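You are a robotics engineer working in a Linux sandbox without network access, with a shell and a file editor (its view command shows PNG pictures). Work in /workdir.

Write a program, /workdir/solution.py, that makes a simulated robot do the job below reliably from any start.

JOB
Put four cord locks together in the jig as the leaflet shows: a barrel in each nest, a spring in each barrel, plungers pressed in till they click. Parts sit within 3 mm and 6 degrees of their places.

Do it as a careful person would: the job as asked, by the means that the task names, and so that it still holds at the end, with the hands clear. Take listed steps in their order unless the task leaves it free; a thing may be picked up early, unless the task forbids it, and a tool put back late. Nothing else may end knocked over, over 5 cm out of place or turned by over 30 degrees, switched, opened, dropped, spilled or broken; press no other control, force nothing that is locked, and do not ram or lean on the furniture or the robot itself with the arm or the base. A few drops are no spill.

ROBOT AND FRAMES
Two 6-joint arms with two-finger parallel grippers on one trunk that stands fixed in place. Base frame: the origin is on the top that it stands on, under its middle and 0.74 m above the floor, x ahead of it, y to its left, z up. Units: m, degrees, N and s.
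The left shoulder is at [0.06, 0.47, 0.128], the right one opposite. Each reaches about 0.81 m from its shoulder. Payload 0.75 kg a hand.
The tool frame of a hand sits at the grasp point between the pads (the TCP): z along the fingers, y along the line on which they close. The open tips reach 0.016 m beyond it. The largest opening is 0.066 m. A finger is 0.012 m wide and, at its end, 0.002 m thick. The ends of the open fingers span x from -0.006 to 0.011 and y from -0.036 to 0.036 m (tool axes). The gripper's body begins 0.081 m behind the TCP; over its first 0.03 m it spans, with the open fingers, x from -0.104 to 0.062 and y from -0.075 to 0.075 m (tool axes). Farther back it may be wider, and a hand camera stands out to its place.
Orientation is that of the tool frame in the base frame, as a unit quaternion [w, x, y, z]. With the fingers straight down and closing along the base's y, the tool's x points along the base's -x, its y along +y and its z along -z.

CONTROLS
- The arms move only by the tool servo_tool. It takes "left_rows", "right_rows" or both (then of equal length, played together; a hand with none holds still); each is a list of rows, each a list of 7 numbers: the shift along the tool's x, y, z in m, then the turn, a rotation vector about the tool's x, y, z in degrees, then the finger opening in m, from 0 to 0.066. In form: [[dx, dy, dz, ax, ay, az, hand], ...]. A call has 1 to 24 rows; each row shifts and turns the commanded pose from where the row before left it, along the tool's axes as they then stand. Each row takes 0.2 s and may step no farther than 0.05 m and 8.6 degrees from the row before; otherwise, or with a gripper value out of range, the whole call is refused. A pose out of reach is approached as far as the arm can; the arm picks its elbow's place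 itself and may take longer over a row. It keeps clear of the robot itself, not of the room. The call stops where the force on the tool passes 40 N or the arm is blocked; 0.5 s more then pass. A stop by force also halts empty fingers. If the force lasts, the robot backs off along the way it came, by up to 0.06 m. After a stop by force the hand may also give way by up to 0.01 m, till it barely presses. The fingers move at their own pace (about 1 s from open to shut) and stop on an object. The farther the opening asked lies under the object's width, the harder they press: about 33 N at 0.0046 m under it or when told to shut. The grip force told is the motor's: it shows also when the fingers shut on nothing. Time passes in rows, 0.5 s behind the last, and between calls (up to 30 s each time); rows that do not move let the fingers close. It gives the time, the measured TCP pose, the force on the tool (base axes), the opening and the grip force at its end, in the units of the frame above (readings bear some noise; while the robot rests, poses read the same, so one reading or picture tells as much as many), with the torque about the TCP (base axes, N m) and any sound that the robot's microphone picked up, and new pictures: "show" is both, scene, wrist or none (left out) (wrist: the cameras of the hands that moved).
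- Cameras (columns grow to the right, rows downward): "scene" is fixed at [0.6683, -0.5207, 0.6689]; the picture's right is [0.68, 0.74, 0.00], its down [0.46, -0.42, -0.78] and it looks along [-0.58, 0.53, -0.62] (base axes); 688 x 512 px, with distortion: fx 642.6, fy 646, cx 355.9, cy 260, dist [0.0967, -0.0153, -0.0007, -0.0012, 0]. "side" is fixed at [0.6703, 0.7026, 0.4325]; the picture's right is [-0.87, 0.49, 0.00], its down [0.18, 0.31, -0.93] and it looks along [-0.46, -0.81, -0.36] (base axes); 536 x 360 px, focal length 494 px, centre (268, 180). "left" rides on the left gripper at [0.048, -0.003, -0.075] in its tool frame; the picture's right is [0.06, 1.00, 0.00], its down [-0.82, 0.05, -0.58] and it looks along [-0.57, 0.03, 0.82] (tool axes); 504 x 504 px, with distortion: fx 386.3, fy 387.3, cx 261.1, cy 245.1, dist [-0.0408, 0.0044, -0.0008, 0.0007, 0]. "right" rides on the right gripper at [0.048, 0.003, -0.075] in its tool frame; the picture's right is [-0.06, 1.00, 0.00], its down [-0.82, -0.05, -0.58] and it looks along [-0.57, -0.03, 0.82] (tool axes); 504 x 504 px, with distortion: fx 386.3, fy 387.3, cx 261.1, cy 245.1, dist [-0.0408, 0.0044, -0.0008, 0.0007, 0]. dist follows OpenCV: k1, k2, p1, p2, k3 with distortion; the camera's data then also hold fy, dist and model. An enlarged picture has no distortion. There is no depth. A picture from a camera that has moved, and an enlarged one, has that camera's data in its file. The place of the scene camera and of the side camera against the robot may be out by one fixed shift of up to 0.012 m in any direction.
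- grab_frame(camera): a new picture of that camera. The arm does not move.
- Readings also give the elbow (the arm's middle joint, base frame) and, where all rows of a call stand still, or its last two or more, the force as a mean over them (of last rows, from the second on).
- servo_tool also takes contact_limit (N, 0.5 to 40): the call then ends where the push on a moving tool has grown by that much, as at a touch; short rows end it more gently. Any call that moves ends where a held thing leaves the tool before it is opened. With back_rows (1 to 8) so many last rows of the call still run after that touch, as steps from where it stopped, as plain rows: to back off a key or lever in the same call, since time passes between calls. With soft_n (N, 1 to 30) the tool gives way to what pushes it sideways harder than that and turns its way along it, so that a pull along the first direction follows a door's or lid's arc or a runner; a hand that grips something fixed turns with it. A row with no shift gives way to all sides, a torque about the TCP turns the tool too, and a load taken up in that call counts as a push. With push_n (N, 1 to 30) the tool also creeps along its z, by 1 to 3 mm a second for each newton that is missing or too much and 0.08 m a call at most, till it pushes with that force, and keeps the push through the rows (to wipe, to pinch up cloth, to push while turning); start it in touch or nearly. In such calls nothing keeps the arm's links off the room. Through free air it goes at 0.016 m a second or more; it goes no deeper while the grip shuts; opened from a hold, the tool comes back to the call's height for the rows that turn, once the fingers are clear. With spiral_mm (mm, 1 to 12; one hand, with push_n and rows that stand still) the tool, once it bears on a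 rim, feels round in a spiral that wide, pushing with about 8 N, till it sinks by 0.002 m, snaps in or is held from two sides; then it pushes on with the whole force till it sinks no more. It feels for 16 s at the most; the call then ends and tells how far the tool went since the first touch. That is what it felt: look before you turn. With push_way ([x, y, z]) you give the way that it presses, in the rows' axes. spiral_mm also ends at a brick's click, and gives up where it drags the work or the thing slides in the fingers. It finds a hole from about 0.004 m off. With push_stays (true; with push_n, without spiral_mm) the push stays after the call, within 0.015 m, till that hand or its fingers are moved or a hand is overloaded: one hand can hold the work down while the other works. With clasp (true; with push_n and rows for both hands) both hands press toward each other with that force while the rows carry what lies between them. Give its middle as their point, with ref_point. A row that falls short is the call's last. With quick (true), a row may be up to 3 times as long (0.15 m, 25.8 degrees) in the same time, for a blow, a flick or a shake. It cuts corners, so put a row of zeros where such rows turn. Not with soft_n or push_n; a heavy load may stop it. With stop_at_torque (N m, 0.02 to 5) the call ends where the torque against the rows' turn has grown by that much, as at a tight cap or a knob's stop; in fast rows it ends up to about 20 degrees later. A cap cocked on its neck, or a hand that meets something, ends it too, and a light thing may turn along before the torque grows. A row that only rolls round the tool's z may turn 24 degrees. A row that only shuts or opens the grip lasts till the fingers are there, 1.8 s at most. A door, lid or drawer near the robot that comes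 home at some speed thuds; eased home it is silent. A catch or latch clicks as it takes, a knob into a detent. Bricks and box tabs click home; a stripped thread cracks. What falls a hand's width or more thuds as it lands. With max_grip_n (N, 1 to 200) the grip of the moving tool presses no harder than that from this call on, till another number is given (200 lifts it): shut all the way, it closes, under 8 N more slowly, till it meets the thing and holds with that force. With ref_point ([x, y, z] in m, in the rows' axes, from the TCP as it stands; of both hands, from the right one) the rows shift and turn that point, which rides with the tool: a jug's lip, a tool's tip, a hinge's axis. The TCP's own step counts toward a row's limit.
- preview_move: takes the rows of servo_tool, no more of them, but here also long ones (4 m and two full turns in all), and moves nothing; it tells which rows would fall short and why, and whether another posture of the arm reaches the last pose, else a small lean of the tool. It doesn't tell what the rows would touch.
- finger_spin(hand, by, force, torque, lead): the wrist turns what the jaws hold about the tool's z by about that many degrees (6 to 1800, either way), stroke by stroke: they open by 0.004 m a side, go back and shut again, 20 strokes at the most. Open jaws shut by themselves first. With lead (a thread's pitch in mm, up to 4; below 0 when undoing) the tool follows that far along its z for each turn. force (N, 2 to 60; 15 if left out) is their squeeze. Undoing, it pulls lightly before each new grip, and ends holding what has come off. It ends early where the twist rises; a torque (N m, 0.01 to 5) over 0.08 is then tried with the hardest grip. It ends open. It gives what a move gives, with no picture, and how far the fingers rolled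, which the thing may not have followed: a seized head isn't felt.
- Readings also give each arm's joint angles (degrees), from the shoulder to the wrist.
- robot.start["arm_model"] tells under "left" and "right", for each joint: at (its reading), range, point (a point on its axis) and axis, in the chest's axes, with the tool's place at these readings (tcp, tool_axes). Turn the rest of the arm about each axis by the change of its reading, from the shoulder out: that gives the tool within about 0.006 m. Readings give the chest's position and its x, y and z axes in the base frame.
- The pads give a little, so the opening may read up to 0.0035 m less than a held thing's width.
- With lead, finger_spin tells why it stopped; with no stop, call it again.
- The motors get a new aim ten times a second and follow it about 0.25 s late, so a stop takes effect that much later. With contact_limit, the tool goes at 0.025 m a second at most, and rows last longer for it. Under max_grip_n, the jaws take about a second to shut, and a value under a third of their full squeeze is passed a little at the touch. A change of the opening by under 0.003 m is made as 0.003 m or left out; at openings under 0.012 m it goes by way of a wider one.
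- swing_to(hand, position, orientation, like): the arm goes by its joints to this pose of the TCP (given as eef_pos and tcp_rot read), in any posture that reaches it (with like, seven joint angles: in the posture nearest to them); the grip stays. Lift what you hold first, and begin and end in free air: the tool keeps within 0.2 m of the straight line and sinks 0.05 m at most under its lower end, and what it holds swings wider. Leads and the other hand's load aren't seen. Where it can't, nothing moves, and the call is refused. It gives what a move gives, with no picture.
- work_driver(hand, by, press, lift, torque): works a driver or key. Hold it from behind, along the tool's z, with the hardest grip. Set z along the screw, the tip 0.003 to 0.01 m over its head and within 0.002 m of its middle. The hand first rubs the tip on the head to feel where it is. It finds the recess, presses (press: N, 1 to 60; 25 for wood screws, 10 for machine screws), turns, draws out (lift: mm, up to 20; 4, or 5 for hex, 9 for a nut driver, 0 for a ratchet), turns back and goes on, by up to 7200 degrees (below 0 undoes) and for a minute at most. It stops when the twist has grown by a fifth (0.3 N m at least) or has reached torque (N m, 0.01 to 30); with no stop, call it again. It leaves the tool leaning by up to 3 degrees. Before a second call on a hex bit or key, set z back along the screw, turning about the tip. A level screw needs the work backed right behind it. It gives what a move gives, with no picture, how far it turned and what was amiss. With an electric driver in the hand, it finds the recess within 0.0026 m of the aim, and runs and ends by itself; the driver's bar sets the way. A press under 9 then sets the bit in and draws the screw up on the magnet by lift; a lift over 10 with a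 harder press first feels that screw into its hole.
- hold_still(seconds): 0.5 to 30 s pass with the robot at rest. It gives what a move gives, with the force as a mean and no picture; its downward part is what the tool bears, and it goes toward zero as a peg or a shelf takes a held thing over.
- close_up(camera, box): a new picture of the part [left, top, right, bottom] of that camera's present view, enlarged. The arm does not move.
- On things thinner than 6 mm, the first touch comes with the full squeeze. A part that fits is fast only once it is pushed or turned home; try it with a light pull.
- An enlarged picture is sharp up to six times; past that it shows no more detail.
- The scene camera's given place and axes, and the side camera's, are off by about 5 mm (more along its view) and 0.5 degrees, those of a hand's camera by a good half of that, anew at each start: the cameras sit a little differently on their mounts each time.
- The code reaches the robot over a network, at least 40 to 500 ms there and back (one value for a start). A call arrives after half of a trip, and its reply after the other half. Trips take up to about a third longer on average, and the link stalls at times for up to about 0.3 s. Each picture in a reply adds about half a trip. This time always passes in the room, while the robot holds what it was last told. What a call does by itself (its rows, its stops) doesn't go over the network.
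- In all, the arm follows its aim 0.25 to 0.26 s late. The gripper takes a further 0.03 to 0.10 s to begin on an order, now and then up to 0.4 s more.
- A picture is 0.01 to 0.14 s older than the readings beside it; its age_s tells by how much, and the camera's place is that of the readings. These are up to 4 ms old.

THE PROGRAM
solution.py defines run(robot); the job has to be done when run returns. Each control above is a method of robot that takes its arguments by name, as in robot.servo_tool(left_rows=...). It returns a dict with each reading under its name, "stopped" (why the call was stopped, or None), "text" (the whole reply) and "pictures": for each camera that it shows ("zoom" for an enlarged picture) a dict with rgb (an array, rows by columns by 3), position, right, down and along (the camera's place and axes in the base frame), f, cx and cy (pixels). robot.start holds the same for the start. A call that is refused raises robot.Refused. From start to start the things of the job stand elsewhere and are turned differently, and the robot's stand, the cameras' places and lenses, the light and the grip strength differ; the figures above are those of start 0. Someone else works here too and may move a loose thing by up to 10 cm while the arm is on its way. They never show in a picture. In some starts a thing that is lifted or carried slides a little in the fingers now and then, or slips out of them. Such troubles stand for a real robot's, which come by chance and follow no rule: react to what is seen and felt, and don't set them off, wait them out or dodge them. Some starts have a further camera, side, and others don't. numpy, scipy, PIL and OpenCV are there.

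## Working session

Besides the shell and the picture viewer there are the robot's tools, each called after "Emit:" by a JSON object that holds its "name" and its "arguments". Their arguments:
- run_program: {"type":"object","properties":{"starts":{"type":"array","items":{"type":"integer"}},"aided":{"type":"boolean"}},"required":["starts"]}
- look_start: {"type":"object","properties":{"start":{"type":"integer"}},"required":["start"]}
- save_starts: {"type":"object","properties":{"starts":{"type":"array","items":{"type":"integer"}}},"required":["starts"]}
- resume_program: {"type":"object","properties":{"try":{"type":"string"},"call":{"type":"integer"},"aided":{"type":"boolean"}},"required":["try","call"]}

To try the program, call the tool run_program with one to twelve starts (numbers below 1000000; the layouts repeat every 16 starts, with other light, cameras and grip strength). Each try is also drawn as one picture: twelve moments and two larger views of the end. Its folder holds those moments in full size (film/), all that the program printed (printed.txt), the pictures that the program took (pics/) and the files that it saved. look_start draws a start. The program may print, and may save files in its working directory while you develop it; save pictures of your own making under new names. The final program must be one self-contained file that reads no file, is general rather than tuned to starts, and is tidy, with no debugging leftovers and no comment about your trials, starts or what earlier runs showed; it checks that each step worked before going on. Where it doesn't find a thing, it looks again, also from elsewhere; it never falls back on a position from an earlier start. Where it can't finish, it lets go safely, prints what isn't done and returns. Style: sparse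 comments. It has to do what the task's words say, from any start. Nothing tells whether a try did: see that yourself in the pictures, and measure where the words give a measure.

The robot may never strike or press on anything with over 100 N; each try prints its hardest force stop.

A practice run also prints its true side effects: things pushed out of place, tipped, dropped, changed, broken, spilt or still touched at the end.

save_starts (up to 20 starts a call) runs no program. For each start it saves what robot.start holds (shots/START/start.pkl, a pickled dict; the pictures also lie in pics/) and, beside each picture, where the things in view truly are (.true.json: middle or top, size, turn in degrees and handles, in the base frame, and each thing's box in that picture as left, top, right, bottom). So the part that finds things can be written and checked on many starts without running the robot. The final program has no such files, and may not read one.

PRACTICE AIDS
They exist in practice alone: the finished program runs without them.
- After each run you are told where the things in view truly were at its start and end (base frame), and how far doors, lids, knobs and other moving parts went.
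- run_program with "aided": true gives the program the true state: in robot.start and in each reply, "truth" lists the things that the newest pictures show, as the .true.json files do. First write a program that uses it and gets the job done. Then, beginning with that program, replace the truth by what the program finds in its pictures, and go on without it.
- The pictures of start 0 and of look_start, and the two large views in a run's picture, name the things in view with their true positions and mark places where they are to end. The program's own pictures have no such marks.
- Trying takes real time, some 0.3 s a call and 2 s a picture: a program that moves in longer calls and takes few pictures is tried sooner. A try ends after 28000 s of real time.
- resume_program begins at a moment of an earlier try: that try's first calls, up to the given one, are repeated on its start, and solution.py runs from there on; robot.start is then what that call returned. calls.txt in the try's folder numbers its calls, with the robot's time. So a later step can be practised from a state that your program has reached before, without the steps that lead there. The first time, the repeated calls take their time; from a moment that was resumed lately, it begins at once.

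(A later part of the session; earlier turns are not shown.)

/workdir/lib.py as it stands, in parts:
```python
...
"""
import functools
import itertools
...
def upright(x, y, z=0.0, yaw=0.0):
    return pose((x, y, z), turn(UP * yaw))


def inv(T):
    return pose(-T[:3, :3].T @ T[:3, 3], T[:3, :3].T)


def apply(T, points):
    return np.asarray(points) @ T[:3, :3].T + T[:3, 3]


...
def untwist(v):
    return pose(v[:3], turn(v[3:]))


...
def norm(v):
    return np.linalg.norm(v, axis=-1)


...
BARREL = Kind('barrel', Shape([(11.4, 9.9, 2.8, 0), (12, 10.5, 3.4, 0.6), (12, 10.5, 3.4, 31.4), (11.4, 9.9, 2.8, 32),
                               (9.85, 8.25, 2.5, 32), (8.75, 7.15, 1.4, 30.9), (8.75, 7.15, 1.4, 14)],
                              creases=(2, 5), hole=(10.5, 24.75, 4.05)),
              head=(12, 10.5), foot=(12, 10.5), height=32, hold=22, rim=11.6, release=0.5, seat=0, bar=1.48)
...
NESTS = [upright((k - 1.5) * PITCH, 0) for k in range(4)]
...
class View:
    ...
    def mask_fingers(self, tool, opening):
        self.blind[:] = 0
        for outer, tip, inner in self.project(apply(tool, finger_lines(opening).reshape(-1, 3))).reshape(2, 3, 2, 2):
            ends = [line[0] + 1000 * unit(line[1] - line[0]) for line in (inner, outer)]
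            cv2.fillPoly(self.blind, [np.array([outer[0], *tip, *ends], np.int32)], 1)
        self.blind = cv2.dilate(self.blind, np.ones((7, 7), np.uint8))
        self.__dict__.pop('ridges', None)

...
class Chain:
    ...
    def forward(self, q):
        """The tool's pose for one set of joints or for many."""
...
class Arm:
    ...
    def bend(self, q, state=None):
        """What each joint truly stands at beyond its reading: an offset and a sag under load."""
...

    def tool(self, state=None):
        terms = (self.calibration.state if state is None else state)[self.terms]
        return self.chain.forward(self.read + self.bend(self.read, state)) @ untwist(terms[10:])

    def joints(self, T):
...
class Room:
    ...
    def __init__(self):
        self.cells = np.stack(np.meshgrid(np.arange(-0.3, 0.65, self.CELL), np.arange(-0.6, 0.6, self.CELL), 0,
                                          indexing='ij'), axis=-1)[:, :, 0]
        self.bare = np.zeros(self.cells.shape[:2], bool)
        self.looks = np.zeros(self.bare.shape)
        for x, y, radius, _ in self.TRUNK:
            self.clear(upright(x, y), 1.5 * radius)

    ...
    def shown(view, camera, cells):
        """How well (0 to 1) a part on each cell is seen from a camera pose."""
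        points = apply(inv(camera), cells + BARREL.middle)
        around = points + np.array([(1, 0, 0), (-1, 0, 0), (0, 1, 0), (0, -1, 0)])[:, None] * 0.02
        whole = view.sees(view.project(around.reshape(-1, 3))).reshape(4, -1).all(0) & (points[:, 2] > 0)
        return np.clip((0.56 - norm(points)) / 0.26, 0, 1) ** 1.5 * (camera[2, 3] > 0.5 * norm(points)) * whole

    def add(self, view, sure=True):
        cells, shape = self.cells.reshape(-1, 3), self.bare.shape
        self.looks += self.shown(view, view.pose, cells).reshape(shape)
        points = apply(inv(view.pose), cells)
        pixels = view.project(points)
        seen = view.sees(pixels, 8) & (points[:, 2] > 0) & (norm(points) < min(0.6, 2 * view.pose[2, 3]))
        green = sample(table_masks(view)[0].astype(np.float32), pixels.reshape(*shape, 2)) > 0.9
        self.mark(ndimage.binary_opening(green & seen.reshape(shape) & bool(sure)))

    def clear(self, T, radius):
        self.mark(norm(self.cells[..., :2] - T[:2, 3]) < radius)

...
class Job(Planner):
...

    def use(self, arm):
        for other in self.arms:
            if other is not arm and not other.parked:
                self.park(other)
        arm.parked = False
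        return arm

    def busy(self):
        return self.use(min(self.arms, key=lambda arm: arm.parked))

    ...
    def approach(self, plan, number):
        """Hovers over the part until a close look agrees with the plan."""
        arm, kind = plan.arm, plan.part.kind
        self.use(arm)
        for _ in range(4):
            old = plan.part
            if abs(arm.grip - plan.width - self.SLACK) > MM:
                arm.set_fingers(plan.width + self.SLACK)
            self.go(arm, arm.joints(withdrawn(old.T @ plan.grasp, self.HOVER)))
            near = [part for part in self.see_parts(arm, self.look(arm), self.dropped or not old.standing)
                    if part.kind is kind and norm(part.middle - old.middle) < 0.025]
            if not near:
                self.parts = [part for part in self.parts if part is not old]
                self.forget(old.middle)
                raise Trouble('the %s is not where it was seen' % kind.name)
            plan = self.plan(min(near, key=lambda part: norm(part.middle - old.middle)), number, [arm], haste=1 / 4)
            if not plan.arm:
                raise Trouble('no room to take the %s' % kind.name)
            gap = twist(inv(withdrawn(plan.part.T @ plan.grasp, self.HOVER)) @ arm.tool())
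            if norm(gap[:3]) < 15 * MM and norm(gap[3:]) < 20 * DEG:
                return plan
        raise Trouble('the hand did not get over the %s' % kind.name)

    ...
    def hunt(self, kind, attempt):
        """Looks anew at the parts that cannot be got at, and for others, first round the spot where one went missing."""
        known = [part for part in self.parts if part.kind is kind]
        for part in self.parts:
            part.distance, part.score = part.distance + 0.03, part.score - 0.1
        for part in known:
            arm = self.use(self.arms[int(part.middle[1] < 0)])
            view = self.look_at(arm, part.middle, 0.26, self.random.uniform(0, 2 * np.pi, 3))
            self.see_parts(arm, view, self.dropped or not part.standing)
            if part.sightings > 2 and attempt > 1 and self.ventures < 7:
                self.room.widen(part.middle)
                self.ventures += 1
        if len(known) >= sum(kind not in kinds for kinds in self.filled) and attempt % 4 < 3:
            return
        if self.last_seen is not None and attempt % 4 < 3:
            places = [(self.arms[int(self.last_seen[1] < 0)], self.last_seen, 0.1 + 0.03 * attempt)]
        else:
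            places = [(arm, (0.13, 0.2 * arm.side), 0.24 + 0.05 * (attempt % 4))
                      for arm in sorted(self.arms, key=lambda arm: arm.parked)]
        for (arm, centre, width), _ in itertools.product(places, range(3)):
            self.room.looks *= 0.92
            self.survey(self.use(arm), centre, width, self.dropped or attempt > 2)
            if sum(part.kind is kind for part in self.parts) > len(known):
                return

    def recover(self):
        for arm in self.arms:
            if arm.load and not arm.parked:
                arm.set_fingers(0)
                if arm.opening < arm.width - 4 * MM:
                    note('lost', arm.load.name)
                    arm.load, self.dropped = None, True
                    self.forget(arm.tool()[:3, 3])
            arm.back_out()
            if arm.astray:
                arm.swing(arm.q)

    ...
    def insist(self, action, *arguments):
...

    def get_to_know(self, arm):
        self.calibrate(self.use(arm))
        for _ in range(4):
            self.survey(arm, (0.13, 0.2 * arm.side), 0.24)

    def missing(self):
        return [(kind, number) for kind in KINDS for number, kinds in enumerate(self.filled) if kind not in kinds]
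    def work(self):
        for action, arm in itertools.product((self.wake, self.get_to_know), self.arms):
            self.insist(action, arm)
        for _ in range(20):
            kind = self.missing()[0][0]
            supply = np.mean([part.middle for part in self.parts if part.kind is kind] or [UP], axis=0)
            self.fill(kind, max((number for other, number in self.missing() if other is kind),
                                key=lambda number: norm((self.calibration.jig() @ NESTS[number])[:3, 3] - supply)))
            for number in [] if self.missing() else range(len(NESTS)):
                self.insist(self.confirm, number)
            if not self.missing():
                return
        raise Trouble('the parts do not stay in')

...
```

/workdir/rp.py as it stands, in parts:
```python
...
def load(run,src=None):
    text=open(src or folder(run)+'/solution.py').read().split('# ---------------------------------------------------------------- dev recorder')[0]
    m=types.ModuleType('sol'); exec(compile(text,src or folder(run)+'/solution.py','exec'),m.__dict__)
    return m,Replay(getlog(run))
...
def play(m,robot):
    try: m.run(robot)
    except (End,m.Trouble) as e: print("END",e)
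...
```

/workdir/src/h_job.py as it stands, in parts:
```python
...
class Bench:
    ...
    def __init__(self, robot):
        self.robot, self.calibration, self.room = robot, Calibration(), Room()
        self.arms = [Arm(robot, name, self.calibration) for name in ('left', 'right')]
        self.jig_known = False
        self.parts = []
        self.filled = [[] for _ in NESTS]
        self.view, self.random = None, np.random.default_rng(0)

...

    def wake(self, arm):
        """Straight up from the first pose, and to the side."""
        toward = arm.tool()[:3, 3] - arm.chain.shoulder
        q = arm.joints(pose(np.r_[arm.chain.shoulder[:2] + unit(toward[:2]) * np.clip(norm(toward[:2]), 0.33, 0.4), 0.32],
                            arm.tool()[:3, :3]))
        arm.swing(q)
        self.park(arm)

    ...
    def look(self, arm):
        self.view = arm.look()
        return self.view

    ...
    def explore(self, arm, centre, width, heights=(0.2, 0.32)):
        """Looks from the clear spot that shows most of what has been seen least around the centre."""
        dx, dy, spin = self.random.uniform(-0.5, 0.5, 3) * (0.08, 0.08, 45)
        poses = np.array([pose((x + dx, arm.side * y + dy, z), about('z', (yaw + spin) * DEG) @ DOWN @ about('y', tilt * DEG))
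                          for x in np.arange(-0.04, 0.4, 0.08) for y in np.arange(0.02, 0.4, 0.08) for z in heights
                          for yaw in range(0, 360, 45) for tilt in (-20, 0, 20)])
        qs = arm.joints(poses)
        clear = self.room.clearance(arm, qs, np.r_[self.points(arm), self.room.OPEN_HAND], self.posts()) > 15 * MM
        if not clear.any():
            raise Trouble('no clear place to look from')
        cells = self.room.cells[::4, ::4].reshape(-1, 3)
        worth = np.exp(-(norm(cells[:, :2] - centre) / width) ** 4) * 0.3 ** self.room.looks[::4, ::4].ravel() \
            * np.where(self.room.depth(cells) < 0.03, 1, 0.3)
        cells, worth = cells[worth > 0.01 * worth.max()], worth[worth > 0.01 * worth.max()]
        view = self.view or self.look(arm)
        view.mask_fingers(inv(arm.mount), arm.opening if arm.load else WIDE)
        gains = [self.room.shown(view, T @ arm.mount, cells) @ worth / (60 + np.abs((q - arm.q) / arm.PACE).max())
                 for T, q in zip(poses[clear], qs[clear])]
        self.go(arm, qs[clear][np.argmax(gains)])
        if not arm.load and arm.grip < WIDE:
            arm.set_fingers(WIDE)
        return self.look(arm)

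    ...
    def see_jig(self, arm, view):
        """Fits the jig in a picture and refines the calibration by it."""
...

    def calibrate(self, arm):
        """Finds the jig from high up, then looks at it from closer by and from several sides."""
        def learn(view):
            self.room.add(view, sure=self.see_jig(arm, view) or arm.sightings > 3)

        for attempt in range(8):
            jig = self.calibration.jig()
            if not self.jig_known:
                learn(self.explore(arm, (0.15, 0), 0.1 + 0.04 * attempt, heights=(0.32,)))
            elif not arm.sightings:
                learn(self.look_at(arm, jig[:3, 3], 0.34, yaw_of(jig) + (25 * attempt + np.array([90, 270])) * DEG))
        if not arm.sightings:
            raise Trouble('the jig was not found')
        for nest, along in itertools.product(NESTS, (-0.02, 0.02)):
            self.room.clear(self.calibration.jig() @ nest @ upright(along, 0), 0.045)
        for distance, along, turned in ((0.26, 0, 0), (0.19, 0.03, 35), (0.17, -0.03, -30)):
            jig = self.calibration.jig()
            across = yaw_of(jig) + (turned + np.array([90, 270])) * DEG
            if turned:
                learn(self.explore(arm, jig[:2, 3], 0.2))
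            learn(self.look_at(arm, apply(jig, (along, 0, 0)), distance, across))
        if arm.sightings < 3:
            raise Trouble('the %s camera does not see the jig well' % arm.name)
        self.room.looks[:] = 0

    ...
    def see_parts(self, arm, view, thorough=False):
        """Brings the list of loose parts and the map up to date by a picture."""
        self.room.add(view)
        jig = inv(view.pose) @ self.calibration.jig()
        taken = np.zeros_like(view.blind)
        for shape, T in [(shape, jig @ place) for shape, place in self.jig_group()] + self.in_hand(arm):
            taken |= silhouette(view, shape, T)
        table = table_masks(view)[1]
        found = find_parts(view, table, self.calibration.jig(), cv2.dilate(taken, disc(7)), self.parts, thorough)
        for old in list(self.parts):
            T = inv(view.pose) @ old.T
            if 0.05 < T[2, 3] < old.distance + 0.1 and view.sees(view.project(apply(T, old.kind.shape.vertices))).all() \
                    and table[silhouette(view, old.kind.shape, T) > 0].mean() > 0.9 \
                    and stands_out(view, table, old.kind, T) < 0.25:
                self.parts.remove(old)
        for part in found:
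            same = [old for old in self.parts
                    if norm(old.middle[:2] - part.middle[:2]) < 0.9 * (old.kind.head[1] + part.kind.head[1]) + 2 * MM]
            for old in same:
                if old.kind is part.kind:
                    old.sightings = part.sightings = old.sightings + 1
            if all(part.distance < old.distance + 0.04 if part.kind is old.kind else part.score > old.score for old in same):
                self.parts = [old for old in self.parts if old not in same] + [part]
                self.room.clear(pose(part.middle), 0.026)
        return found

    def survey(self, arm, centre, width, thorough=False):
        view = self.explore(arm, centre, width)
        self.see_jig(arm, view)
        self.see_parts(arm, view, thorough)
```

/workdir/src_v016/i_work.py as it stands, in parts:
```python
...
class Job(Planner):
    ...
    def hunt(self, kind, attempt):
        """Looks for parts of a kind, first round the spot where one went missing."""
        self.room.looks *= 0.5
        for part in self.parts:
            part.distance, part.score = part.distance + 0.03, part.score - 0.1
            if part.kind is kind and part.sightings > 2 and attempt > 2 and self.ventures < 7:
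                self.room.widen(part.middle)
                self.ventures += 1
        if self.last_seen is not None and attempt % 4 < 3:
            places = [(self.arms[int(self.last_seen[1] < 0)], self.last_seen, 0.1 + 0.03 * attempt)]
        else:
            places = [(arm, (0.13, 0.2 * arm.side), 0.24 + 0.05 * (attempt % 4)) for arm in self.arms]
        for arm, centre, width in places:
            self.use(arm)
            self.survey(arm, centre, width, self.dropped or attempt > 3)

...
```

```bash
cd /workdir && python3 - <<'E'
p='src/e_arm.py'; s=open(p).read()
s=s.replace('''    def tool(self, state=None):
        terms = (self.calibration.state if state is None else state)[self.terms]
        return self.chain.forward(self.read + self.bend(self.read, state)) @ untwist(terms[10:])
''','''    def tool(self, state=None, read=None):
        terms = (self.calibration.state if state is None else state)[self.terms]
        read = self.read if read is None else read
        return self.chain.forward(read + self.bend(read, state)) @ untwist(terms[10:])
''')
open(p,'w').write(s)
p='src/f_room.py'; s=open(p).read()
s=s.replace("def add(self, view, sure=True):","def add(self, view):").replace("green & seen.reshape(shape) & bool(sure))","green & seen.reshape(shape))")
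open(p,'w').write(s)
p='src/h_job.py'; s=open(p).read()
s=s.replace('''            self.room.add(view, sure=self.see_jig(arm, view) or arm.sightings > 3)
''','''            self.room.looks += self.room.shown(view, view.pose, self.room.cells)
            if self.see_jig(arm, view) or arm.sightings > 3:
                self.first_views.append((arm, arm.read, view))
                self.draw_map()
''')
s=s.replace('''        for nest, along in itertools.product(NESTS, (-0.02, 0.02)):
            self.room.clear(self.calibration.jig() @ nest @ upright(along, 0), 0.045)
''','')
s=s.replace('''    def calibrate(self, arm):''','''    def draw_map(self):
        """Maps the top afresh from the first pictures, as each new one tells better where they were taken."""
        self.room.erase()
        for nest, along in itertools.product(NESTS, (-0.02, 0.02)):
            self.room.clear(self.calibration.jig() @ nest @ upright(along, 0), 0.045)
        for arm, read, view in self.first_views:
            view.pose = arm.tool(read=read) @ arm.mount
            self.room.add(view)

    def calibrate(self, arm):''')
s=s.replace("self.view, self.random = None, np.random.default_rng(0)","self.view, self.first_views, self.random = None, [], np.random.default_rng(0)")
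s=s.replace('''        self.room.add(view)
        jig = inv(view.pose)''','''        self.room.looks += self.room.shown(view, view.pose, self.room.cells)
        self.room.add(view)
        jig = inv(view.pose)''')
open(p,'w').write(s)
p='src/f_room.py'; s=open(p).read()
s=s.replace('''        self.bare = np.zeros(self.cells.shape[:2], bool)
        self.looks = np.zeros(self.bare.shape)
        for''','''        self.looks = np.zeros(self.cells.shape[:2])
        self.erase()

    def erase(self):
        self.bare = np.zeros(self.looks.shape, bool)
        for''')
s=s.replace('''        points = apply(inv(camera), cells + BARREL.middle)
''','''        points = apply(inv(camera), cells.reshape(-1, 3) + BARREL.middle)
''')
s=s.replace('''        return np.clip((0.56 - norm(points)) / 0.26, 0, 1) ** 1.5 * (camera[2, 3] > 0.5 * norm(points)) * whole
''','''        sharp = np.clip((0.56 - norm(points)) / 0.26, 0, 1) ** 1.5 * (camera[2, 3] > 0.5 * norm(points))
        return (sharp * whole).reshape(cells.shape[:-1])
''')
s=s.replace('''        cells, shape = self.cells.reshape(-1, 3), self.bare.shape
        self.looks += self.shown(view, view.pose, cells).reshape(shape)
        points = apply(inv(view.pose), cells)
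''','''        points, shape = apply(inv(view.pose), self.cells.reshape(-1, 3)), self.bare.shape
''')
open(p,'w').write(s)
p='src/i_work.py'; s=open(p).read()
s=s.replace('''    def get_to_know(self, arm):
        self.calibrate(self.use(arm))
        for _ in range(4):
            self.survey(arm, (0.13, 0.2 * arm.side), 0.24)

''','')
s=s.replace('''        for action, arm in itertools.product((self.wake, self.get_to_know), self.arms):
            self.insist(action, arm)
''','''        for arm in self.arms:
            self.insist(self.wake, arm)
        for arm in self.arms:
            self.insist(self.calibrate, arm)
        for arm, _ in itertools.product(self.arms[::-1], range(4)):
            self.insist(self.survey, arm, (0.13, 0.2 * arm.side), 0.24)
''')
s=s.replace("self.survey(self.use(arm), centre","self.survey(arm, centre")
a=s.index("    def use(self, arm):"); b=s.index("    def busy(self):")
use=s[a:b]; s=s[:a]+s[b:]
open(p,'w').write(s)
p='src/h_job.py'; s=open(p).read()
s=s.replace("    def wake(self, arm):",use.replace("    def use(self, arm):\n",'    def use(self, arm):\n        """Only one arm is over the table at a time."""\n')+"    def wake(self, arm):")
s=s.replace("        for attempt in range(8):\n            jig = self.calibration.jig()\n","        self.use(arm)\n        for attempt in range(8):\n            jig = self.calibration.jig()\n")
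s=s.replace("        view = self.explore(arm, centre, width)\n        self.see_jig","        view = self.explore(self.use(arm), centre, width)\n        self.see_jig")
# the stored view must keep its own finger mask
s=s.replace('''        view = self.view or self.look(arm)
        view.mask_fingers''','''        view = copy.copy(self.view or self.look(arm))
        view.mask_fingers''')
open(p,'w').write(s)
p='src/c_view.py'; s=open(p).read()
s=s.replace("        self.blind[:] = 0\n","        self.blind = np.zeros_like(self.blind)\n"); open(p,'w').write(s)
p='src/a_geom.py'; s=open(p).read()
s=s.replace("import functools","import copy\nimport functools"); open(p,'w').write(s)
E
./build.sh; sed -n '/def draw_map/,/the parts/p' src/h_job.py; ./py - <<'E'
from rp import *
m,robot=load('016_start3','solution.py'); m.note=lambda *a:None
t0=time.time()
play(m,robot); print(robot.n,time.time()-t0)
E
python3 -m pyflakes lib.py 2>&1 | head
```

```text
1659 lib.py
    def draw_map(self):
        """Maps the top afresh from the first pictures, as each new one tells better where they were taken."""
        self.room.erase()
        for nest, along in itertools.product(NESTS, (-0.02, 0.02)):
            self.room.clear(self.calibration.jig() @ nest @ upright(along, 0), 0.045)
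        for arm, read, view in self.first_views:
            view.pose = arm.tool(read=read) @ arm.mount
            self.room.add(view)

    def calibrate(self, arm):
        """Finds the jig from high up, then looks at it from closer by and from several sides."""
        def learn(view):
            self.room.looks += self.room.shown(view, view.pose, self.room.cells)
            if self.see_jig(arm, view) or arm.sightings > 3:
                self.first_views.append((arm, arm.read, view))
                self.draw_map()

        self.use(arm)
        for attempt in range(8):
            jig = self.calibration.jig()
            if not self.jig_known:
                learn(self.explore(arm, (0.15, 0), 0.1 + 0.04 * attempt, heights=(0.32,)))
            elif not arm.sightings:
                learn(self.look_at(arm, jig[:3, 3], 0.34, yaw_of(jig) + (25 * attempt + np.array([90, 270])) * DEG))
        if not arm.sightings:
            raise Trouble('the jig was not found')
        for distance, along, turned in ((0.26, 0, 0), (0.19, 0.03, 35), (0.17, -0.03, -30)):
            jig = self.calibration.jig()
            across = yaw_of(jig) + (turned + np.array([90, 270])) * DEG
            if turned:
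                learn(self.explore(arm, jig[:2, 3], 0.2))
            learn(self.look_at(arm, apply(jig, (along, 0, 0)), distance, across))
        if arm.sightings < 3:
            raise Trouble('the %s camera does not see the jig well' % arm.name)
        self.room.looks[:] = 0

    # ------------------------------------------------------------ the parts
END diverged at 25: swing_to vs grab_frame
25 3.8408122062683105
python3.13: No module named pyflakes
```

Emit:
{"name": "run_program", "arguments": {"starts": [6,12,17,21,24,25,28,34,36,16,27,22], "aided": true}}

```text
start 6: the program ran to its end; ended at 981 s after 636 calls; force stops 0; side effects: none; picture: runs/017_start6/film.png
truly, at the start (base frame, m): cord lock barrel middle [0.259, -0.132, 0.016], turned 118.0 degrees; steel spring middle [0.1, -0.271, 0.008], turned 127.0 degrees; cord lock barrel middle [0.307, -0.151, 0.016], turned 134.0 degrees; steel spring middle [0.205, -0.062, 0.008], turned 82.0 degrees; cord lock barrel middle [0.245, -0.226, 0.016], turned 96.0 degrees; steel spring middle [-0.032, -0.167, 0.008], turned 106.0 degrees; cord lock barrel middle [0.134, -0.201, 0.016], turned 93.0 degrees; steel spring middle [0.066, -0.239, 0.008], turned 55.0 degrees; cord lock plunger middle [0.248, 0.205, 0.014], turned 117.0 degrees; cord lock plunger middle [0.036, 0.233, 0.014], turned 82.0 degrees; cord lock plunger middle [0.162, 0.203, 0.014], turned 68.0 degrees; cord lock plunger middle [0.169, 0.295, 0.014], turned 123.0 degrees
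truly, at the end (base frame, m): cord lock barrel middle [0.126, 0.094, 0.026], turned 90.0 degrees; cord lock barrel middle [0.126, -0.018, 0.026], turned 90.0 degrees; steel spring middle [0.126, 0.094, 0.021], turned 139.0 degrees; cord lock barrel middle [0.126, -0.074, 0.026], turned 90.0 degrees; steel spring middle [0.126, -0.019, 0.021], turned 13.0 degrees; cord lock barrel middle [0.126, 0.038, 0.026], turned 90.0 degrees; cord lock plunger middle [0.126, -0.074, 0.043], turned 90.0 degrees; cord lock plunger middle [0.126, 0.038, 0.043], turned 90.0 degrees; cord lock plunger middle [0.126, -0.018, 0.043], turned 90.0 degrees; cord lock plunger middle [0.126, 0.094, 0.043], turned 92.0 degrees
All four cord locks are put together.

start 12: the program ran to its end; ended at 865 s after 625 calls; force stops 1, the hardest at 42 N; side effects: none; picture: runs/017_start12/film.png
truly, at the start (base frame, m): cord lock barrel middle [-0.009, 0.332, 0.016], turned -104.0 degrees; steel spring middle [0.124, 0.221, 0.008], turned -96.0 degrees; cord lock barrel middle [-0.039, 0.239, 0.016], turned -55.0 degrees; steel spring middle [0.176, 0.229, 0.008], turned -113.0 degrees; cord lock barrel middle [0.105, 0.343, 0.016], turned -78.0 degrees; steel spring middle [0.142, 0.329, 0.008], turned -93.0 degrees; cord lock barrel middle [0.193, 0.168, 0.016], turned -71.0 degrees; steel spring middle [0.142, 0.253, 0.008], turned -96.0 degrees; cord lock plunger middle [-0.019, -0.162, 0.014], turned -63.0 degrees; cord lock plunger middle [0.213, -0.206, 0.014], turned -122.0 degrees; cord lock plunger middle [0.25, -0.125, 0.014], turned -100.0 degrees; cord lock plunger middle [0.038, -0.225, 0.014], turned -86.0 degrees; shock cord reel middle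 [0.5, -0.43, 0.043], turned 30.0 degrees; shock cord reel middle [0.52, -0.31, 0.043], turned 154.0 degrees; leaflet middle [0.378, 0.134, 0.133], turned -86.0 degrees
truly, at the end (base frame, m): cord lock barrel middle [0.124, 0.124, 0.026], turned -90.0 degrees; steel spring middle [0.125, 0.012, 0.021], turned -17.0 degrees; cord lock barrel middle [0.124, 0.068, 0.026], turned -90.0 degrees; cord lock barrel middle [0.124, 0.012, 0.026], turned 90.0 degrees; steel spring middle [0.124, 0.123, 0.021], turned 44.0 degrees; cord lock barrel middle [0.124, -0.044, 0.026], turned -90.0 degrees; steel spring middle [0.125, 0.069, 0.021], turned 3.0 degrees; cord lock plunger middle [0.124, 0.068, 0.043], turned -90.0 degrees; cord lock plunger middle [0.124, 0.012, 0.043], turned 90.0 degrees; cord lock plunger middle [0.124, 0.124, 0.043], turned -91.0 degrees; cord lock plunger middle [0.124, -0.044, 0.043], turned -89.0 degrees; shock cord reel middle [0.5, -0.43, 0.043], turned 30.0 degrees; shock cord reel middle [0.52, -0.31, 0.043], turned 154.0 degrees; leaflet middle [0.378, 0.134, 0.133], turned -86.0 degrees
All four cord locks are put together.

start 17: the program ran to its end; ended at 959 s after 617 calls; force stops 0; side effects: none; picture: runs/017_start17/film.png
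truly, at the start (base frame, m): cord lock barrel middle [-0.001, 0.338, 0.016], turned -119.0 degrees; steel spring middle [0.056, 0.329, 0.008], turned -99.0 degrees; cord lock barrel middle [-0.018, 0.244, 0.016], turned -91.0 degrees; steel spring middle [0.253, 0.102, 0.008], turned -75.0 degrees; cord lock barrel middle [0.031, 0.188, 0.016], turned -95.0 degrees; steel spring middle [0.208, 0.333, 0.008], turned -79.0 degrees; cord lock barrel middle [0.086, 0.276, 0.016], turned -112.0 degrees; steel spring middle [0.264, 0.177, 0.008], turned -97.0 degrees; cord lock plunger middle [-0.002, -0.17, 0.014], turned -114.0 degrees; cord lock plunger middle [0.178, -0.098, 0.014], turned -92.0 degrees; cord lock plunger middle [0.276, -0.145, 0.014], turned -88.0 degrees; cord lock plunger middle [0.041, -0.09, 0.014], turned -58.0 degrees; leaflet middle [0.447, 0.153, 0.133], turned -79.0 degrees; shock cord reel middle [0.52, -0.31, 0.043], turned 154.0 degrees
truly, at the end (base frame, m): cord lock barrel middle [0.124, 0.124, 0.026], turned -90.0 degrees; steel spring middle [0.124, 0.124, 0.021], turned -30.0 degrees; cord lock barrel middle [0.124, 0.068, 0.026], turned -90.0 degrees; steel spring middle [0.124, -0.044, 0.021], turned 180.0 degrees; cord lock barrel middle [0.124, 0.012, 0.026], turned -90.0 degrees; steel spring middle [0.123, 0.068, 0.021], turned 110.0 degrees; cord lock barrel middle [0.124, -0.044, 0.026], turned -90.0 degrees; steel spring middle [0.124, 0.012, 0.021], turned -26.0 degrees; cord lock plunger middle [0.124, 0.012, 0.043], turned -90.0 degrees; cord lock plunger middle [0.124, 0.124, 0.043], turned -90.0 degrees; cord lock plunger middle [0.124, 0.068, 0.043], turned -91.0 degrees; cord lock plunger middle [0.124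, -0.044, 0.043], turned 89.0 degrees; shock cord reel middle [0.5, -0.43, 0.043], turned 30.0 degrees; shock cord reel middle [0.52, -0.31, 0.043], turned 154.0 degrees; leaflet middle [0.447, 0.153, 0.133], turned -79.0 degrees
All four cord locks are put together.

start 21: the program ran to its end; ended at 926 s after 621 calls; force stops 0; side effects: none; picture: runs/017_start21/film.png
truly, at the start (base frame, m): cord lock barrel middle [0.14, 0.339, 0.016], turned -92.0 degrees; steel spring middle [0.039, 0.234, 0.008], turned -116.0 degrees; cord lock barrel middle [0.016, 0.165, 0.016], turned -106.0 degrees; steel spring middle [0.033, 0.116, 0.008], turned -61.0 degrees; cord lock barrel middle [-0.005, 0.29, 0.016], turned -74.0 degrees; steel spring middle [0.152, 0.266, 0.008], turned -122.0 degrees; cord lock barrel middle [0.108, 0.24, 0.016], turned -87.0 degrees; steel spring middle [0.12, 0.295, 0.008], turned -111.0 degrees; cord lock plunger middle [0.028, -0.147, 0.014], turned -101.0 degrees; cord lock plunger middle [0.097, -0.197, 0.014], turned -110.0 degrees; cord lock plunger middle [0.089, -0.144, 0.014], turned -69.0 degrees; cord lock plunger middle [0.118, -0.241, 0.014], turned -51.0 degrees; shock cord reel middle [0.5, -0.43, 0.043], turned 30.0 degrees; shock cord reel middle [0.52, -0.31, 0.043], turned 154.0 degrees
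truly, at the end (base frame, m): cord lock barrel middle [0.124, 0.012, 0.026], turned 90.0 degrees; cord lock barrel middle [0.124, -0.044, 0.026], turned -90.0 degrees; cord lock barrel middle [0.124, 0.068, 0.026], turned 90.0 degrees; cord lock barrel middle [0.124, 0.124, 0.026], turned -90.0 degrees; cord lock plunger middle [0.124, 0.012, 0.043], turned -90.0 degrees; cord lock plunger middle [0.124, -0.044, 0.043], turned -90.0 degrees; cord lock plunger middle [0.124, 0.124, 0.043], turned -91.0 degrees; cord lock plunger middle [0.124, 0.068, 0.043], turned 89.0 degrees; shock cord reel middle [0.5, -0.43, 0.043], turned 30.0 degrees; shock cord reel middle [0.52, -0.31, 0.043], turned 154.0 degrees
All four cord locks are put together.

start 24: the program ran to its end; ended at 841 s after 631 calls; force stops 0; side effects: none; picture: runs/017_start24/film.png
truly, at the start (base frame, m): cord lock barrel middle [0.032, 0.321, 0.016], turned -99.0 degrees; steel spring middle [0.184, 0.283, 0.008], turned -55.0 degrees; cord lock barrel middle [-0.012, 0.21, 0.016], turned -88.0 degrees; steel spring middle [0.041, 0.164, 0.008], turned -73.0 degrees; cord lock barrel middle [0.134, 0.342, 0.016], turned -96.0 degrees; steel spring middle [0.184, 0.352, 0.008], turned -72.0 degrees; cord lock barrel middle [0.033, 0.117, 0.016], turned -51.0 degrees; steel spring middle [0.147, 0.283, 0.008], turned -55.0 degrees; cord lock plunger middle [0.063, -0.162, 0.014], turned -115.0 degrees; cord lock plunger middle [0.022, -0.23, 0.014], turned -77.0 degrees; cord lock plunger middle [0.112, -0.181, 0.014], turned -89.0 degrees; cord lock plunger middle [0.2, -0.129, 0.014], turned -62.0 degrees; shock cord reel middle [0.5, -0.43, 0.043], turned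 30.0 degrees; shock cord reel middle [0.52, -0.31, 0.043], turned 154.0 degrees; leaflet middle [0.385, 0.064, 0.133], turned -83.0 degrees
truly, at the end (base frame, m): cord lock barrel middle [0.124, 0.124, 0.026], turned -90.0 degrees; cord lock barrel middle [0.124, 0.012, 0.026], turned -90.0 degrees; cord lock barrel middle [0.124, 0.068, 0.026], turned 89.0 degrees; steel spring middle [0.124, 0.123, 0.021], turned 17.0 degrees; cord lock barrel middle [0.124, -0.044, 0.026], turned 90.0 degrees; steel spring middle [0.124, 0.068, 0.021], turned 136.0 degrees; cord lock plunger middle [0.124, 0.068, 0.043], turned -92.0 degrees; cord lock plunger middle [0.124, -0.044, 0.043], turned 91.0 degrees; cord lock plunger middle [0.124, 0.012, 0.043], turned -89.0 degrees; cord lock plunger middle [0.124, 0.124, 0.043], turned -90.0 degrees; shock cord reel middle [0.5, -0.43, 0.043], turned 30.0 degrees; shock cord reel middle [0.52, -0.31, 0.043], turned 154.0 degrees; leaflet middle [0.385, 0.064, 0.133], turned -83.0 degrees
All four cord locks are put together.

start 25: the program ran to its end; ended at 1000 s after 626 calls; force stops 0; side effects: none; picture: runs/017_start25/film.png
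truly, at the start (base frame, m): cord lock barrel middle [0.124, 0.342, 0.016], turned -75.0 degrees; steel spring middle [0.097, 0.279, 0.008], turned -114.0 degrees; cord lock barrel middle [-0.023, 0.133, 0.016], turned -82.0 degrees; steel spring middle [0.261, 0.195, 0.008], turned -126.0 degrees; cord lock barrel middle [-0.001, 0.204, 0.016], turned -69.0 degrees; steel spring middle [0.263, 0.303, 0.008], turned -53.0 degrees; cord lock barrel middle [0.028, 0.114, 0.016], turned -50.0 degrees; steel spring middle [0.207, 0.105, 0.008], turned -77.0 degrees; cord lock plunger middle [0.193, -0.171, 0.014], turned -69.0 degrees; cord lock plunger middle [0.078, -0.235, 0.014], turned -114.0 degrees; cord lock plunger middle [0.022, -0.116, 0.014], turned -104.0 degrees; cord lock plunger middle [0.154, -0.266, 0.014], turned -63.0 degrees; shock cord reel middle [0.5, -0.43, 0.043], turned 30.0 degrees; shock cord reel middle [0.52, -0.31, 0.043], turned 154.0 degrees
truly, at the end (base frame, m): cord lock barrel middle [0.124, 0.124, 0.026], turned -90.0 degrees; steel spring middle [0.124, 0.124, 0.021], turned -12.0 degrees; cord lock barrel middle [0.124, 0.068, 0.026], turned -90.0 degrees; steel spring middle [0.125, 0.012, 0.021], turned -152.0 degrees; cord lock barrel middle [0.124, -0.044, 0.026], turned 90.0 degrees; steel spring middle [0.125, 0.068, 0.021], turned 116.0 degrees; cord lock barrel middle [0.124, 0.012, 0.026], turned -90.0 degrees; cord lock plunger middle [0.124, 0.124, 0.043], turned -90.0 degrees; cord lock plunger middle [0.124, 0.012, 0.043], turned -90.0 degrees; cord lock plunger middle [0.124, 0.068, 0.043], turned -90.0 degrees; cord lock plunger middle [0.124, -0.044, 0.043], turned -90.0 degrees; shock cord reel middle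 [0.5, -0.43, 0.043], turned 30.0 degrees; shock cord reel middle [0.52, -0.31, 0.043], turned 154.0 degrees
All four cord locks are put together.

start 28: the program ran to its end; ended at 824 s after 633 calls; force stops 0; side effects: none; picture: runs/017_start28/film.png
truly, at the start (base frame, m): cord lock barrel middle [-0.009, 0.332, 0.016], turned -104.0 degrees; steel spring middle [0.124, 0.221, 0.008], turned -96.0 degrees; cord lock barrel middle [-0.039, 0.239, 0.016], turned -55.0 degrees; steel spring middle [0.176, 0.229, 0.008], turned -113.0 degrees; cord lock barrel middle [0.105, 0.343, 0.016], turned -78.0 degrees; steel spring middle [0.142, 0.329, 0.008], turned -93.0 degrees; cord lock barrel middle [0.193, 0.168, 0.016], turned -71.0 degrees; steel spring middle [0.142, 0.253, 0.008], turned -96.0 degrees; cord lock plunger middle [-0.019, -0.162, 0.014], turned -63.0 degrees; cord lock plunger middle [0.213, -0.206, 0.014], turned -122.0 degrees; cord lock plunger middle [0.25, -0.125, 0.014], turned -100.0 degrees; cord lock plunger middle [0.038, -0.225, 0.014], turned -86.0 degrees; shock cord reel middle [0.5, -0.43, 0.043], turned 30.0 degrees; shock cord reel middle [0.52, -0.31, 0.043], turned 154.0 degrees; leaflet middle [0.378, 0.134, 0.133], turned -86.0 degrees
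truly, at the end (base frame, m): cord lock barrel middle [0.124, 0.124, 0.026], turned 90.0 degrees; steel spring middle [0.124, 0.011, 0.021], turned -18.0 degrees; cord lock barrel middle [0.124, 0.068, 0.026], turned -90.0 degrees; cord lock barrel middle [0.124, 0.012, 0.026], turned 90.0 degrees; steel spring middle [0.124, 0.124, 0.021], turned 74.0 degrees; cord lock barrel middle [0.124, -0.044, 0.026], turned -90.0 degrees; steel spring middle [0.125, 0.068, 0.021], turned -39.0 degrees; cord lock plunger middle [0.124, 0.068, 0.043], turned -90.0 degrees; cord lock plunger middle [0.124, 0.012, 0.043], turned -89.0 degrees; cord lock plunger middle [0.124, 0.124, 0.043], turned -91.0 degrees; cord lock plunger middle [0.124, -0.044, 0.043], turned -89.0 degrees; shock cord reel middle [0.5, -0.43, 0.043], turned 30.0 degrees; shock cord reel middle [0.52, -0.31, 0.043], turned 154.0 degrees; leaflet middle [0.378, 0.134, 0.133], turned -86.0 degrees
All four cord locks are put together.

start 34: the program did not end by itself; ended at 705 s after 563 calls; force stops 0; side effects: none; picture: runs/017_start34/film.png
truly, at the start (base frame, m): cord lock barrel middle [-0.006, 0.318, 0.016], turned -109.0 degrees; steel spring middle [0.101, 0.315, 0.008], turned -78.0 degrees; cord lock barrel middle [-0.028, 0.149, 0.016], turned -60.0 degrees; steel spring middle [0.053, 0.137, 0.008], turned -58.0 degrees; cord lock barrel middle [0.043, 0.29, 0.016], turned -78.0 degrees; steel spring middle [0.195, 0.199, 0.008], turned -68.0 degrees; cord lock barrel middle [0.057, 0.23, 0.016], turned -106.0 degrees; steel spring middle [0.207, 0.294, 0.008], turned -87.0 degrees; cord lock plunger middle [-0.043, -0.066, 0.014], turned -126.0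 degrees; cord lock plunger middle [0.05, -0.129, 0.014], turned -91.0 degrees; cord lock plunger middle [0.237, -0.164, 0.014], turned -71.0 degrees; cord lock plunger middle [0.163, -0.184, 0.014], turned -82.0 degrees; shock cord reel middle [0.5, -0.43, 0.043], turned 30.0 degrees; shock cord reel middle [0.52, -0.31, 0.043], turned 154.0 degrees
truly, at the end (base frame, m): cord lock barrel middle [0.124, 0.124, 0.026], turned 90.0 degrees; steel spring middle [0.124, 0.123, 0.021], turned 12.0 degrees; cord lock barrel middle [0.124, -0.044, 0.026], turned -90.0 degrees; steel spring middle [0.124, 0.011, 0.021], turned -59.0 degrees; cord lock barrel middle [0.124, 0.068, 0.026], turned 90.0 degrees; cord lock barrel middle [0.124, 0.012, 0.026], turned -90.0 degrees; steel spring middle [0.124, 0.067, 0.021], turned 6.0 degrees; cord lock plunger middle [-0.043, -0.066, 0.014], turned -126.0 degrees; cord lock plunger middle [0.124, 0.068, 0.043], turned -91.0 degrees; cord lock plunger middle [0.124, 0.124, 0.043], turned -90.0 degrees; cord lock plunger middle [0.124, 0.012, 0.043], turned -90.0 degrees; leaflet middle [0.389, 0.012, 0.133], turned -86.0 degrees

start 36: the program ran to its end; ended at 876 s after 632 calls; force stops 0; side effects: none; picture: runs/017_start36/film.png
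truly, at the start (base frame, m): cord lock barrel middle [0.04, 0.293, 0.016], turned -113.0 degrees; steel spring middle [0.024, 0.22, 0.008], turned -68.0 degrees; cord lock barrel middle [0.028, 0.159, 0.016], turned -64.0 degrees; steel spring middle [0.093, 0.269, 0.008], turned -64.0 degrees; cord lock barrel middle [0.087, 0.344, 0.016], turned -69.0 degrees; steel spring middle [0.192, 0.183, 0.008], turned -89.0 degrees; cord lock barrel middle [0.099, 0.221, 0.016], turned -58.0 degrees; steel spring middle [0.191, 0.096, 0.008], turned -99.0 degrees; cord lock plunger middle [0.203, -0.051, 0.014], turned -124.0 degrees; cord lock plunger middle [0.046, -0.153, 0.014], turned -121.0 degrees; cord lock plunger middle [0.161, -0.149, 0.014], turned -122.0 degrees; cord lock plunger middle [0.032, -0.254, 0.014], turned -109.0 degrees; shock cord reel middle [0.5, -0.43, 0.043], turned 30.0 degrees; shock cord reel middle [0.52, -0.31, 0.043], turned 154.0 degrees; leaflet middle [0.417, 0.158, 0.133], turned -104.0 degrees
truly, at the end (base frame, m): cord lock barrel middle [0.124, 0.068, 0.026], turned -90.0 degrees; steel spring middle [0.124, 0.069, 0.021], turned 99.0 degrees; cord lock barrel middle [0.124, -0.044, 0.026], turned 90.0 degrees; cord lock barrel middle [0.124, 0.124, 0.026], turned -90.0 degrees; cord lock barrel middle [0.124, 0.012, 0.026], turned 90.0 degrees; cord lock plunger middle [0.124, 0.124, 0.043], turned -90.0 degrees; cord lock plunger middle [0.124, 0.012, 0.043], turned -90.0 degrees; cord lock plunger middle [0.124, 0.068, 0.043], turned -90.0 degrees; cord lock plunger middle [0.124, -0.044, 0.043], turned -91.0 degrees; shock cord reel middle [0.5, -0.43, 0.043], turned 30.0 degrees; shock cord reel middle [0.52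, -0.31, 0.043], turned 154.0 degrees; leaflet middle [0.417, 0.158, 0.133], turned -104.0 degrees
All four cord locks are put together.

start 16: the program ran to its end; ended at 810 s after 609 calls; force stops 4, the hardest at 48 N; side effects: none; picture: runs/017_start16/film.png
truly, at the start (base frame, m): cord lock barrel middle [0.288, -0.237, 0.016], turned 109.0 degrees; steel spring middle [-0.015, -0.148, 0.008], turned 99.0 degrees; cord lock barrel middle [0.276, -0.179, 0.016], turned 135.0 degrees; steel spring middle [0.188, -0.098, 0.008], turned 99.0 degrees; cord lock barrel middle [0.136, -0.252, 0.016], turned 48.0 degrees; steel spring middle [0.043, -0.157, 0.008], turned 91.0 degrees; cord lock barrel middle [0.24, -0.125, 0.016], turned 111.0 degrees; steel spring middle [0.095, -0.213, 0.008], turned 61.0 degrees; cord lock plunger middle [0.238, 0.206, 0.014], turned 92.0 degrees; cord lock plunger middle [0.041, 0.203, 0.014], turned 71.0 degrees; cord lock plunger middle [0.183, 0.211, 0.014], turned 86.0 degrees; cord lock plunger middle [0.157, 0.299, 0.014], turned 94.0 degrees
truly, at the end (base frame, m): cord lock barrel middle [0.126, -0.074, 0.026], turned 90.0 degrees; cord lock barrel middle [0.126, 0.038, 0.026], turned 90.0 degrees; cord lock barrel middle [0.126, -0.018, 0.026], turned -90.0 degrees; cord lock barrel middle [0.126, 0.094, 0.026], turned 90.0 degrees; cord lock plunger middle [0.126, -0.074, 0.043], turned 90.0 degrees; cord lock plunger middle [0.126, 0.038, 0.043], turned 91.0 degrees; cord lock plunger middle [0.126, -0.018, 0.043], turned 90.0 degrees; cord lock plunger middle [0.126, 0.094, 0.043], turned 91.0 degrees
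All four cord locks are put together.

start 27: the program ran to its end; ended at 819 s after 602 calls; force stops 0; side effects: none; picture: runs/017_start27/film.png
truly, at the start (base frame, m): cord lock barrel middle [0.268, -0.228, 0.016], turned 61.0 degrees; steel spring middle [0.065, -0.149, 0.008], turned 65.0 degrees; cord lock barrel middle [0.21, -0.094, 0.016], turned 120.0 degrees; steel spring middle [0.07, -0.191, 0.008], turned 64.0 degrees; cord lock barrel middle [0.147, -0.271, 0.016], turned 87.0 degrees; steel spring middle [-0.01, -0.144, 0.008], turned 66.0 degrees; cord lock barrel middle [0.045, -0.099, 0.016], turned 97.0 degrees; steel spring middle [-0.026, -0.071, 0.008], turned 107.0 degrees; cord lock plunger middle [0.061, 0.232, 0.014], turned 70.0 degrees; cord lock plunger middle [0.227, 0.159, 0.014], turned 117.0 degrees; cord lock plunger middle [-0.004, 0.131, 0.014], turned 71.0 degrees; cord lock plunger middle [0.226, 0.264, 0.014], turned 100.0 degrees
truly, at the end (base frame, m): cord lock barrel middle [0.126, 0.094, 0.026], turned 90.0 degrees; cord lock barrel middle [0.126, 0.038, 0.026], turned 91.0 degrees; cord lock barrel middle [0.126, -0.018, 0.026], turned 90.0 degrees; cord lock barrel middle [0.126, -0.074, 0.026], turned 90.0 degrees; cord lock plunger middle [0.126, 0.094, 0.043], turned 90.0 degrees; cord lock plunger middle [0.126, -0.074, 0.043], turned 89.0 degrees; cord lock plunger middle [0.126, 0.038, 0.043], turned 91.0 degrees; cord lock plunger middle [0.126, -0.018, 0.043], turned -90.0 degrees
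All four cord locks are put together.

start 22: the program ran to its end; ended at 863 s after 609 calls; force stops 0; side effects: none; picture: runs/017_start22/film.png
truly, at the start (base frame, m): cord lock barrel middle [0.259, -0.132, 0.016], turned 118.0 degrees; steel spring middle [0.1, -0.271, 0.008], turned 127.0 degrees; cord lock barrel middle [0.307, -0.151, 0.016], turned 134.0 degrees; steel spring middle [0.205, -0.062, 0.008], turned 82.0 degrees; cord lock barrel middle [0.246, -0.226, 0.016], turned 96.0 degrees; steel spring middle [-0.032, -0.167, 0.008], turned 106.0 degrees; cord lock barrel middle [0.134, -0.201, 0.016], turned 93.0 degrees; steel spring middle [0.066, -0.239, 0.008], turned 55.0 degrees; cord lock plunger middle [0.248, 0.205, 0.014], turned 118.0 degrees; cord lock plunger middle [0.036, 0.233, 0.014], turned 82.0 degrees; cord lock plunger middle [0.162, 0.203, 0.014], turned 68.0 degrees; cord lock plunger middle [0.168, 0.295, 0.014], turned 123.0 degrees
truly, at the end (base frame, m): cord lock barrel middle [0.126, 0.094, 0.026], turned 90.0 degrees; cord lock barrel middle [0.126, -0.074, 0.026], turned 90.0 degrees; cord lock barrel middle [0.126, -0.018, 0.026], turned 90.0 degrees; cord lock barrel middle [0.126, 0.038, 0.026], turned 90.0 degrees; cord lock plunger middle [0.126, -0.074, 0.043], turned 90.0 degrees; cord lock plunger middle [0.126, 0.038, 0.043], turned 91.0 degrees; cord lock plunger middle [0.126, -0.018, 0.043], turned -89.0 degrees; cord lock plunger middle [0.126, 0.094, 0.043], turned 91.0 degrees
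All four cord locks are put together.
```

```bash
cd /workdir; cat runs/017_start34/printed.txt | tail; ls runs/017_start34; grep -c . runs/017_start34/notes.txt; tail -3 runs/017_start34/notes.txt; for f in runs/017_*; do echo "== $f"; grep -n "TROUBLE\|lost\|set down\|GONE" $f/notes.txt | cut -c1-170 | head -30; done
```

```text
calls.txt
film
film.png
notes.txt
pics
printed.txt
solution.py
283
fill plunger 0 [inf]
fill plunger 0 [inf]
fill plunger 0 [inf]
== runs/017_start12
179:TROUBLE stopped in row 5 (left hand): the force on the tool passed its limit at 42 N (the readings are from after the stop); the commanded pose is now the measured on
== runs/017_start16
2:TROUBLE stopped in row 6 (right hand): the force on the tool passed its limit at 48 N (the readings are from after the stop); the commanded pose is now the measured one
4:TROUBLE stopped in row 6 (right hand): the force on the tool passed its limit at 46 N (the readings are from after the stop); the commanded pose is now the measured one
6:TROUBLE stopped in row 5 (right hand): the force on the tool passed its limit at 45 N (the readings are from after the stop); the commanded pose is now the measured one
8:TROUBLE stopped in row 5 (right hand): the force on the tool passed its limit at 40 N (the readings are from after the stop); the commanded pose is now the measured one
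== runs/017_start17
23:TROUBLE the barrel is not where it was seen
== runs/017_start21
27:TROUBLE the barrel is not where it was seen
== runs/017_start22
== runs/017_start24
266:TROUBLE the grip missed the plunger
271:TROUBLE the plunger is not where it was seen
== runs/017_start25
50:TROUBLE the barrel is not where it was seen
97:TROUBLE the barrel did not go in
== runs/017_start27
68:TROUBLE the barrel is not where it was seen
== runs/017_start28
35:set down barrel [ 36. 144.   0.] 0.0
== runs/017_start34
== runs/017_start36
80:set down barrel [-12. 144.   0.] 0.0
== runs/017_start6
196:TROUBLE the jig is not seen
198:TROUBLE the jig is not seen
```

```bash
cd /workdir && tail -12 runs/017_start34/calls.txt; grep -n "fill plunger 0" runs/017_start34/notes.txt; ls -la --time-style=full-iso runs/017_start34 runs/017_start34/pics | tail -12;  ls -la --time-style=full-iso runs/017_start34 runs/017_start36; cat rec.py
```

```text
552 685.7 s preview_move
553 690.0 s servo_tool
554 690.1 s grab_frame
555 691.2 s preview_move
556 694.5 s servo_tool
557 694.6 s grab_frame
558 695.4 s preview_move
559 699.8 s servo_tool
560 699.9 s grab_frame
561 700.7 s preview_move
562 705.2 s servo_tool
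563 705.3 s grab_frame
280:fill plunger 0 [inf]
281:fill plunger 0 [inf]
282:fill plunger 0 [inf]
283:fill plunger 0 [inf]
-rw-r--r-- 1 agent agent    276 1970-01-01 00:00:00.000000000 +0000 572_right.json
-rw-r--r-- 1 agent agent 286994 1970-01-01 00:00:00.000000000 +0000 572_right.png
-rw-r--r-- 1 agent agent    276 1970-01-01 00:00:00.000000000 +0000 598_right.json
-rw-r--r-- 1 agent agent 285932 1970-01-01 00:00:00.000000000 +0000 598_right.png
-rw-r--r-- 1 agent agent    280 1970-01-01 00:00:00.000000000 +0000 603_right.json
-rw-r--r-- 1 agent agent 276815 1970-01-01 00:00:00.000000000 +0000 603_right.png
-rw-r--r-- 1 agent agent    278 1970-01-01 00:00:00.000000000 +0000 607_right.json
-rw-r--r-- 1 agent agent 283524 1970-01-01 00:00:00.000000000 +0000 607_right.png
-rw-r--r-- 1 agent agent    280 1970-01-01 00:00:00.000000000 +0000 610_right.json
-rw-r--r-- 1 agent agent 281548 1970-01-01 00:00:00.000000000 +0000 610_right.png
-rw-r--r-- 1 agent agent    280 1970-01-01 00:00:00.000000000 +0000 613_right.json
-rw-r--r-- 1 agent agent 285046 1970-01-01 00:00:00.000000000 +0000 613_right.png
runs/017_start34:
total 1392
drwxr-xr-x  4 agent agent    4096 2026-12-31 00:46:01.578007471 +0000 .
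drwxr-xr-x 67 agent agent    4096 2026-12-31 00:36:07.901979089 +0000 ..
-rw-r--r--  1 agent agent   12992 1970-01-01 00:00:00.000000000 +0000 calls.txt
drwxr-xr-x  2 agent agent    4096 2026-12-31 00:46:01.526007468 +0000 film
-rw-r--r--  1 agent agent 1284289 1970-01-01 00:00:00.000000000 +0000 film.png
-rw-r--r--  1 agent agent   14925 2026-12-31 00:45:26.170005778 +0000 notes.txt
drwxr-xr-x  2 agent agent    4096 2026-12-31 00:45:29.296475690 +0000 pics
-rw-r--r--  1 agent agent       0 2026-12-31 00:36:04.819510015 +0000 printed.txt
-rw-r--r--  1 agent agent   86120 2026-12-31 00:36:04.543444534 +0000 solution.py

runs/017_start36:
total 29048
drwxr-xr-x  4 agent agent     4096 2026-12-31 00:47:19.862091056 +0000 .
drwxr-xr-x 67 agent agent     4096 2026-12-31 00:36:07.901979089 +0000 ..
-rw-r--r--  1 agent agent    14615 1970-01-01 00:00:00.000000000 +0000 calls.txt
drwxr-xr-x  2 agent agent     4096 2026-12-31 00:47:19.806011211 +0000 film
-rw-r--r--  1 agent agent  1246084 1970-01-01 00:00:00.000000000 +0000 film.png
-rw-r--r--  1 agent agent 28350199 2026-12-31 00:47:05.930010547 +0000 log.pkl
-rw-r--r--  1 agent agent    16330 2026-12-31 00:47:00.438010285 +0000 notes.txt
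drwxr-xr-x  2 agent agent     4096 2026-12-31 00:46:57.252988116 +0000 pics
-rw-r--r--  1 agent agent       38 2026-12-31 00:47:05.886292070 +0000 printed.txt
-rw-r--r--  1 agent agent    86120 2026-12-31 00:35:46.449927473 +0000 solution.py


# ---------------------------------------------------------------- dev recorder (not in the final file)
import pickle, traceback
_run = run
class _Rec:
    def __init__(s, robot):
        s._r = robot; s.Refused = robot.Refused; s.start = robot.start; s.log = [('start', {}, s._strip(robot.start))]
    def _strip(s, r):
        r = dict(r); r['pictures'] = {k: {a: (cv2.imencode('.png', np.asarray(b))[1] if a == 'rgb' else b) for a, b in p.items()} for k, p in r.get('pictures', {}).items()}
        return r
    def __getattr__(s, name):
        def call(**k):
            try: r = getattr(s._r, name)(**k)
            except s.Refused as e:
                s.log.append((name, k, str(e))); raise
            s.log.append((name, k, s._strip(r))); return r
        return call
def run(robot):
    r = _Rec(robot)
    try: _run(r)
    except Exception: print(traceback.format_exc()[-1500:])
    finally: pickle.dump(r.log, open('log.pkl', 'wb'))
```

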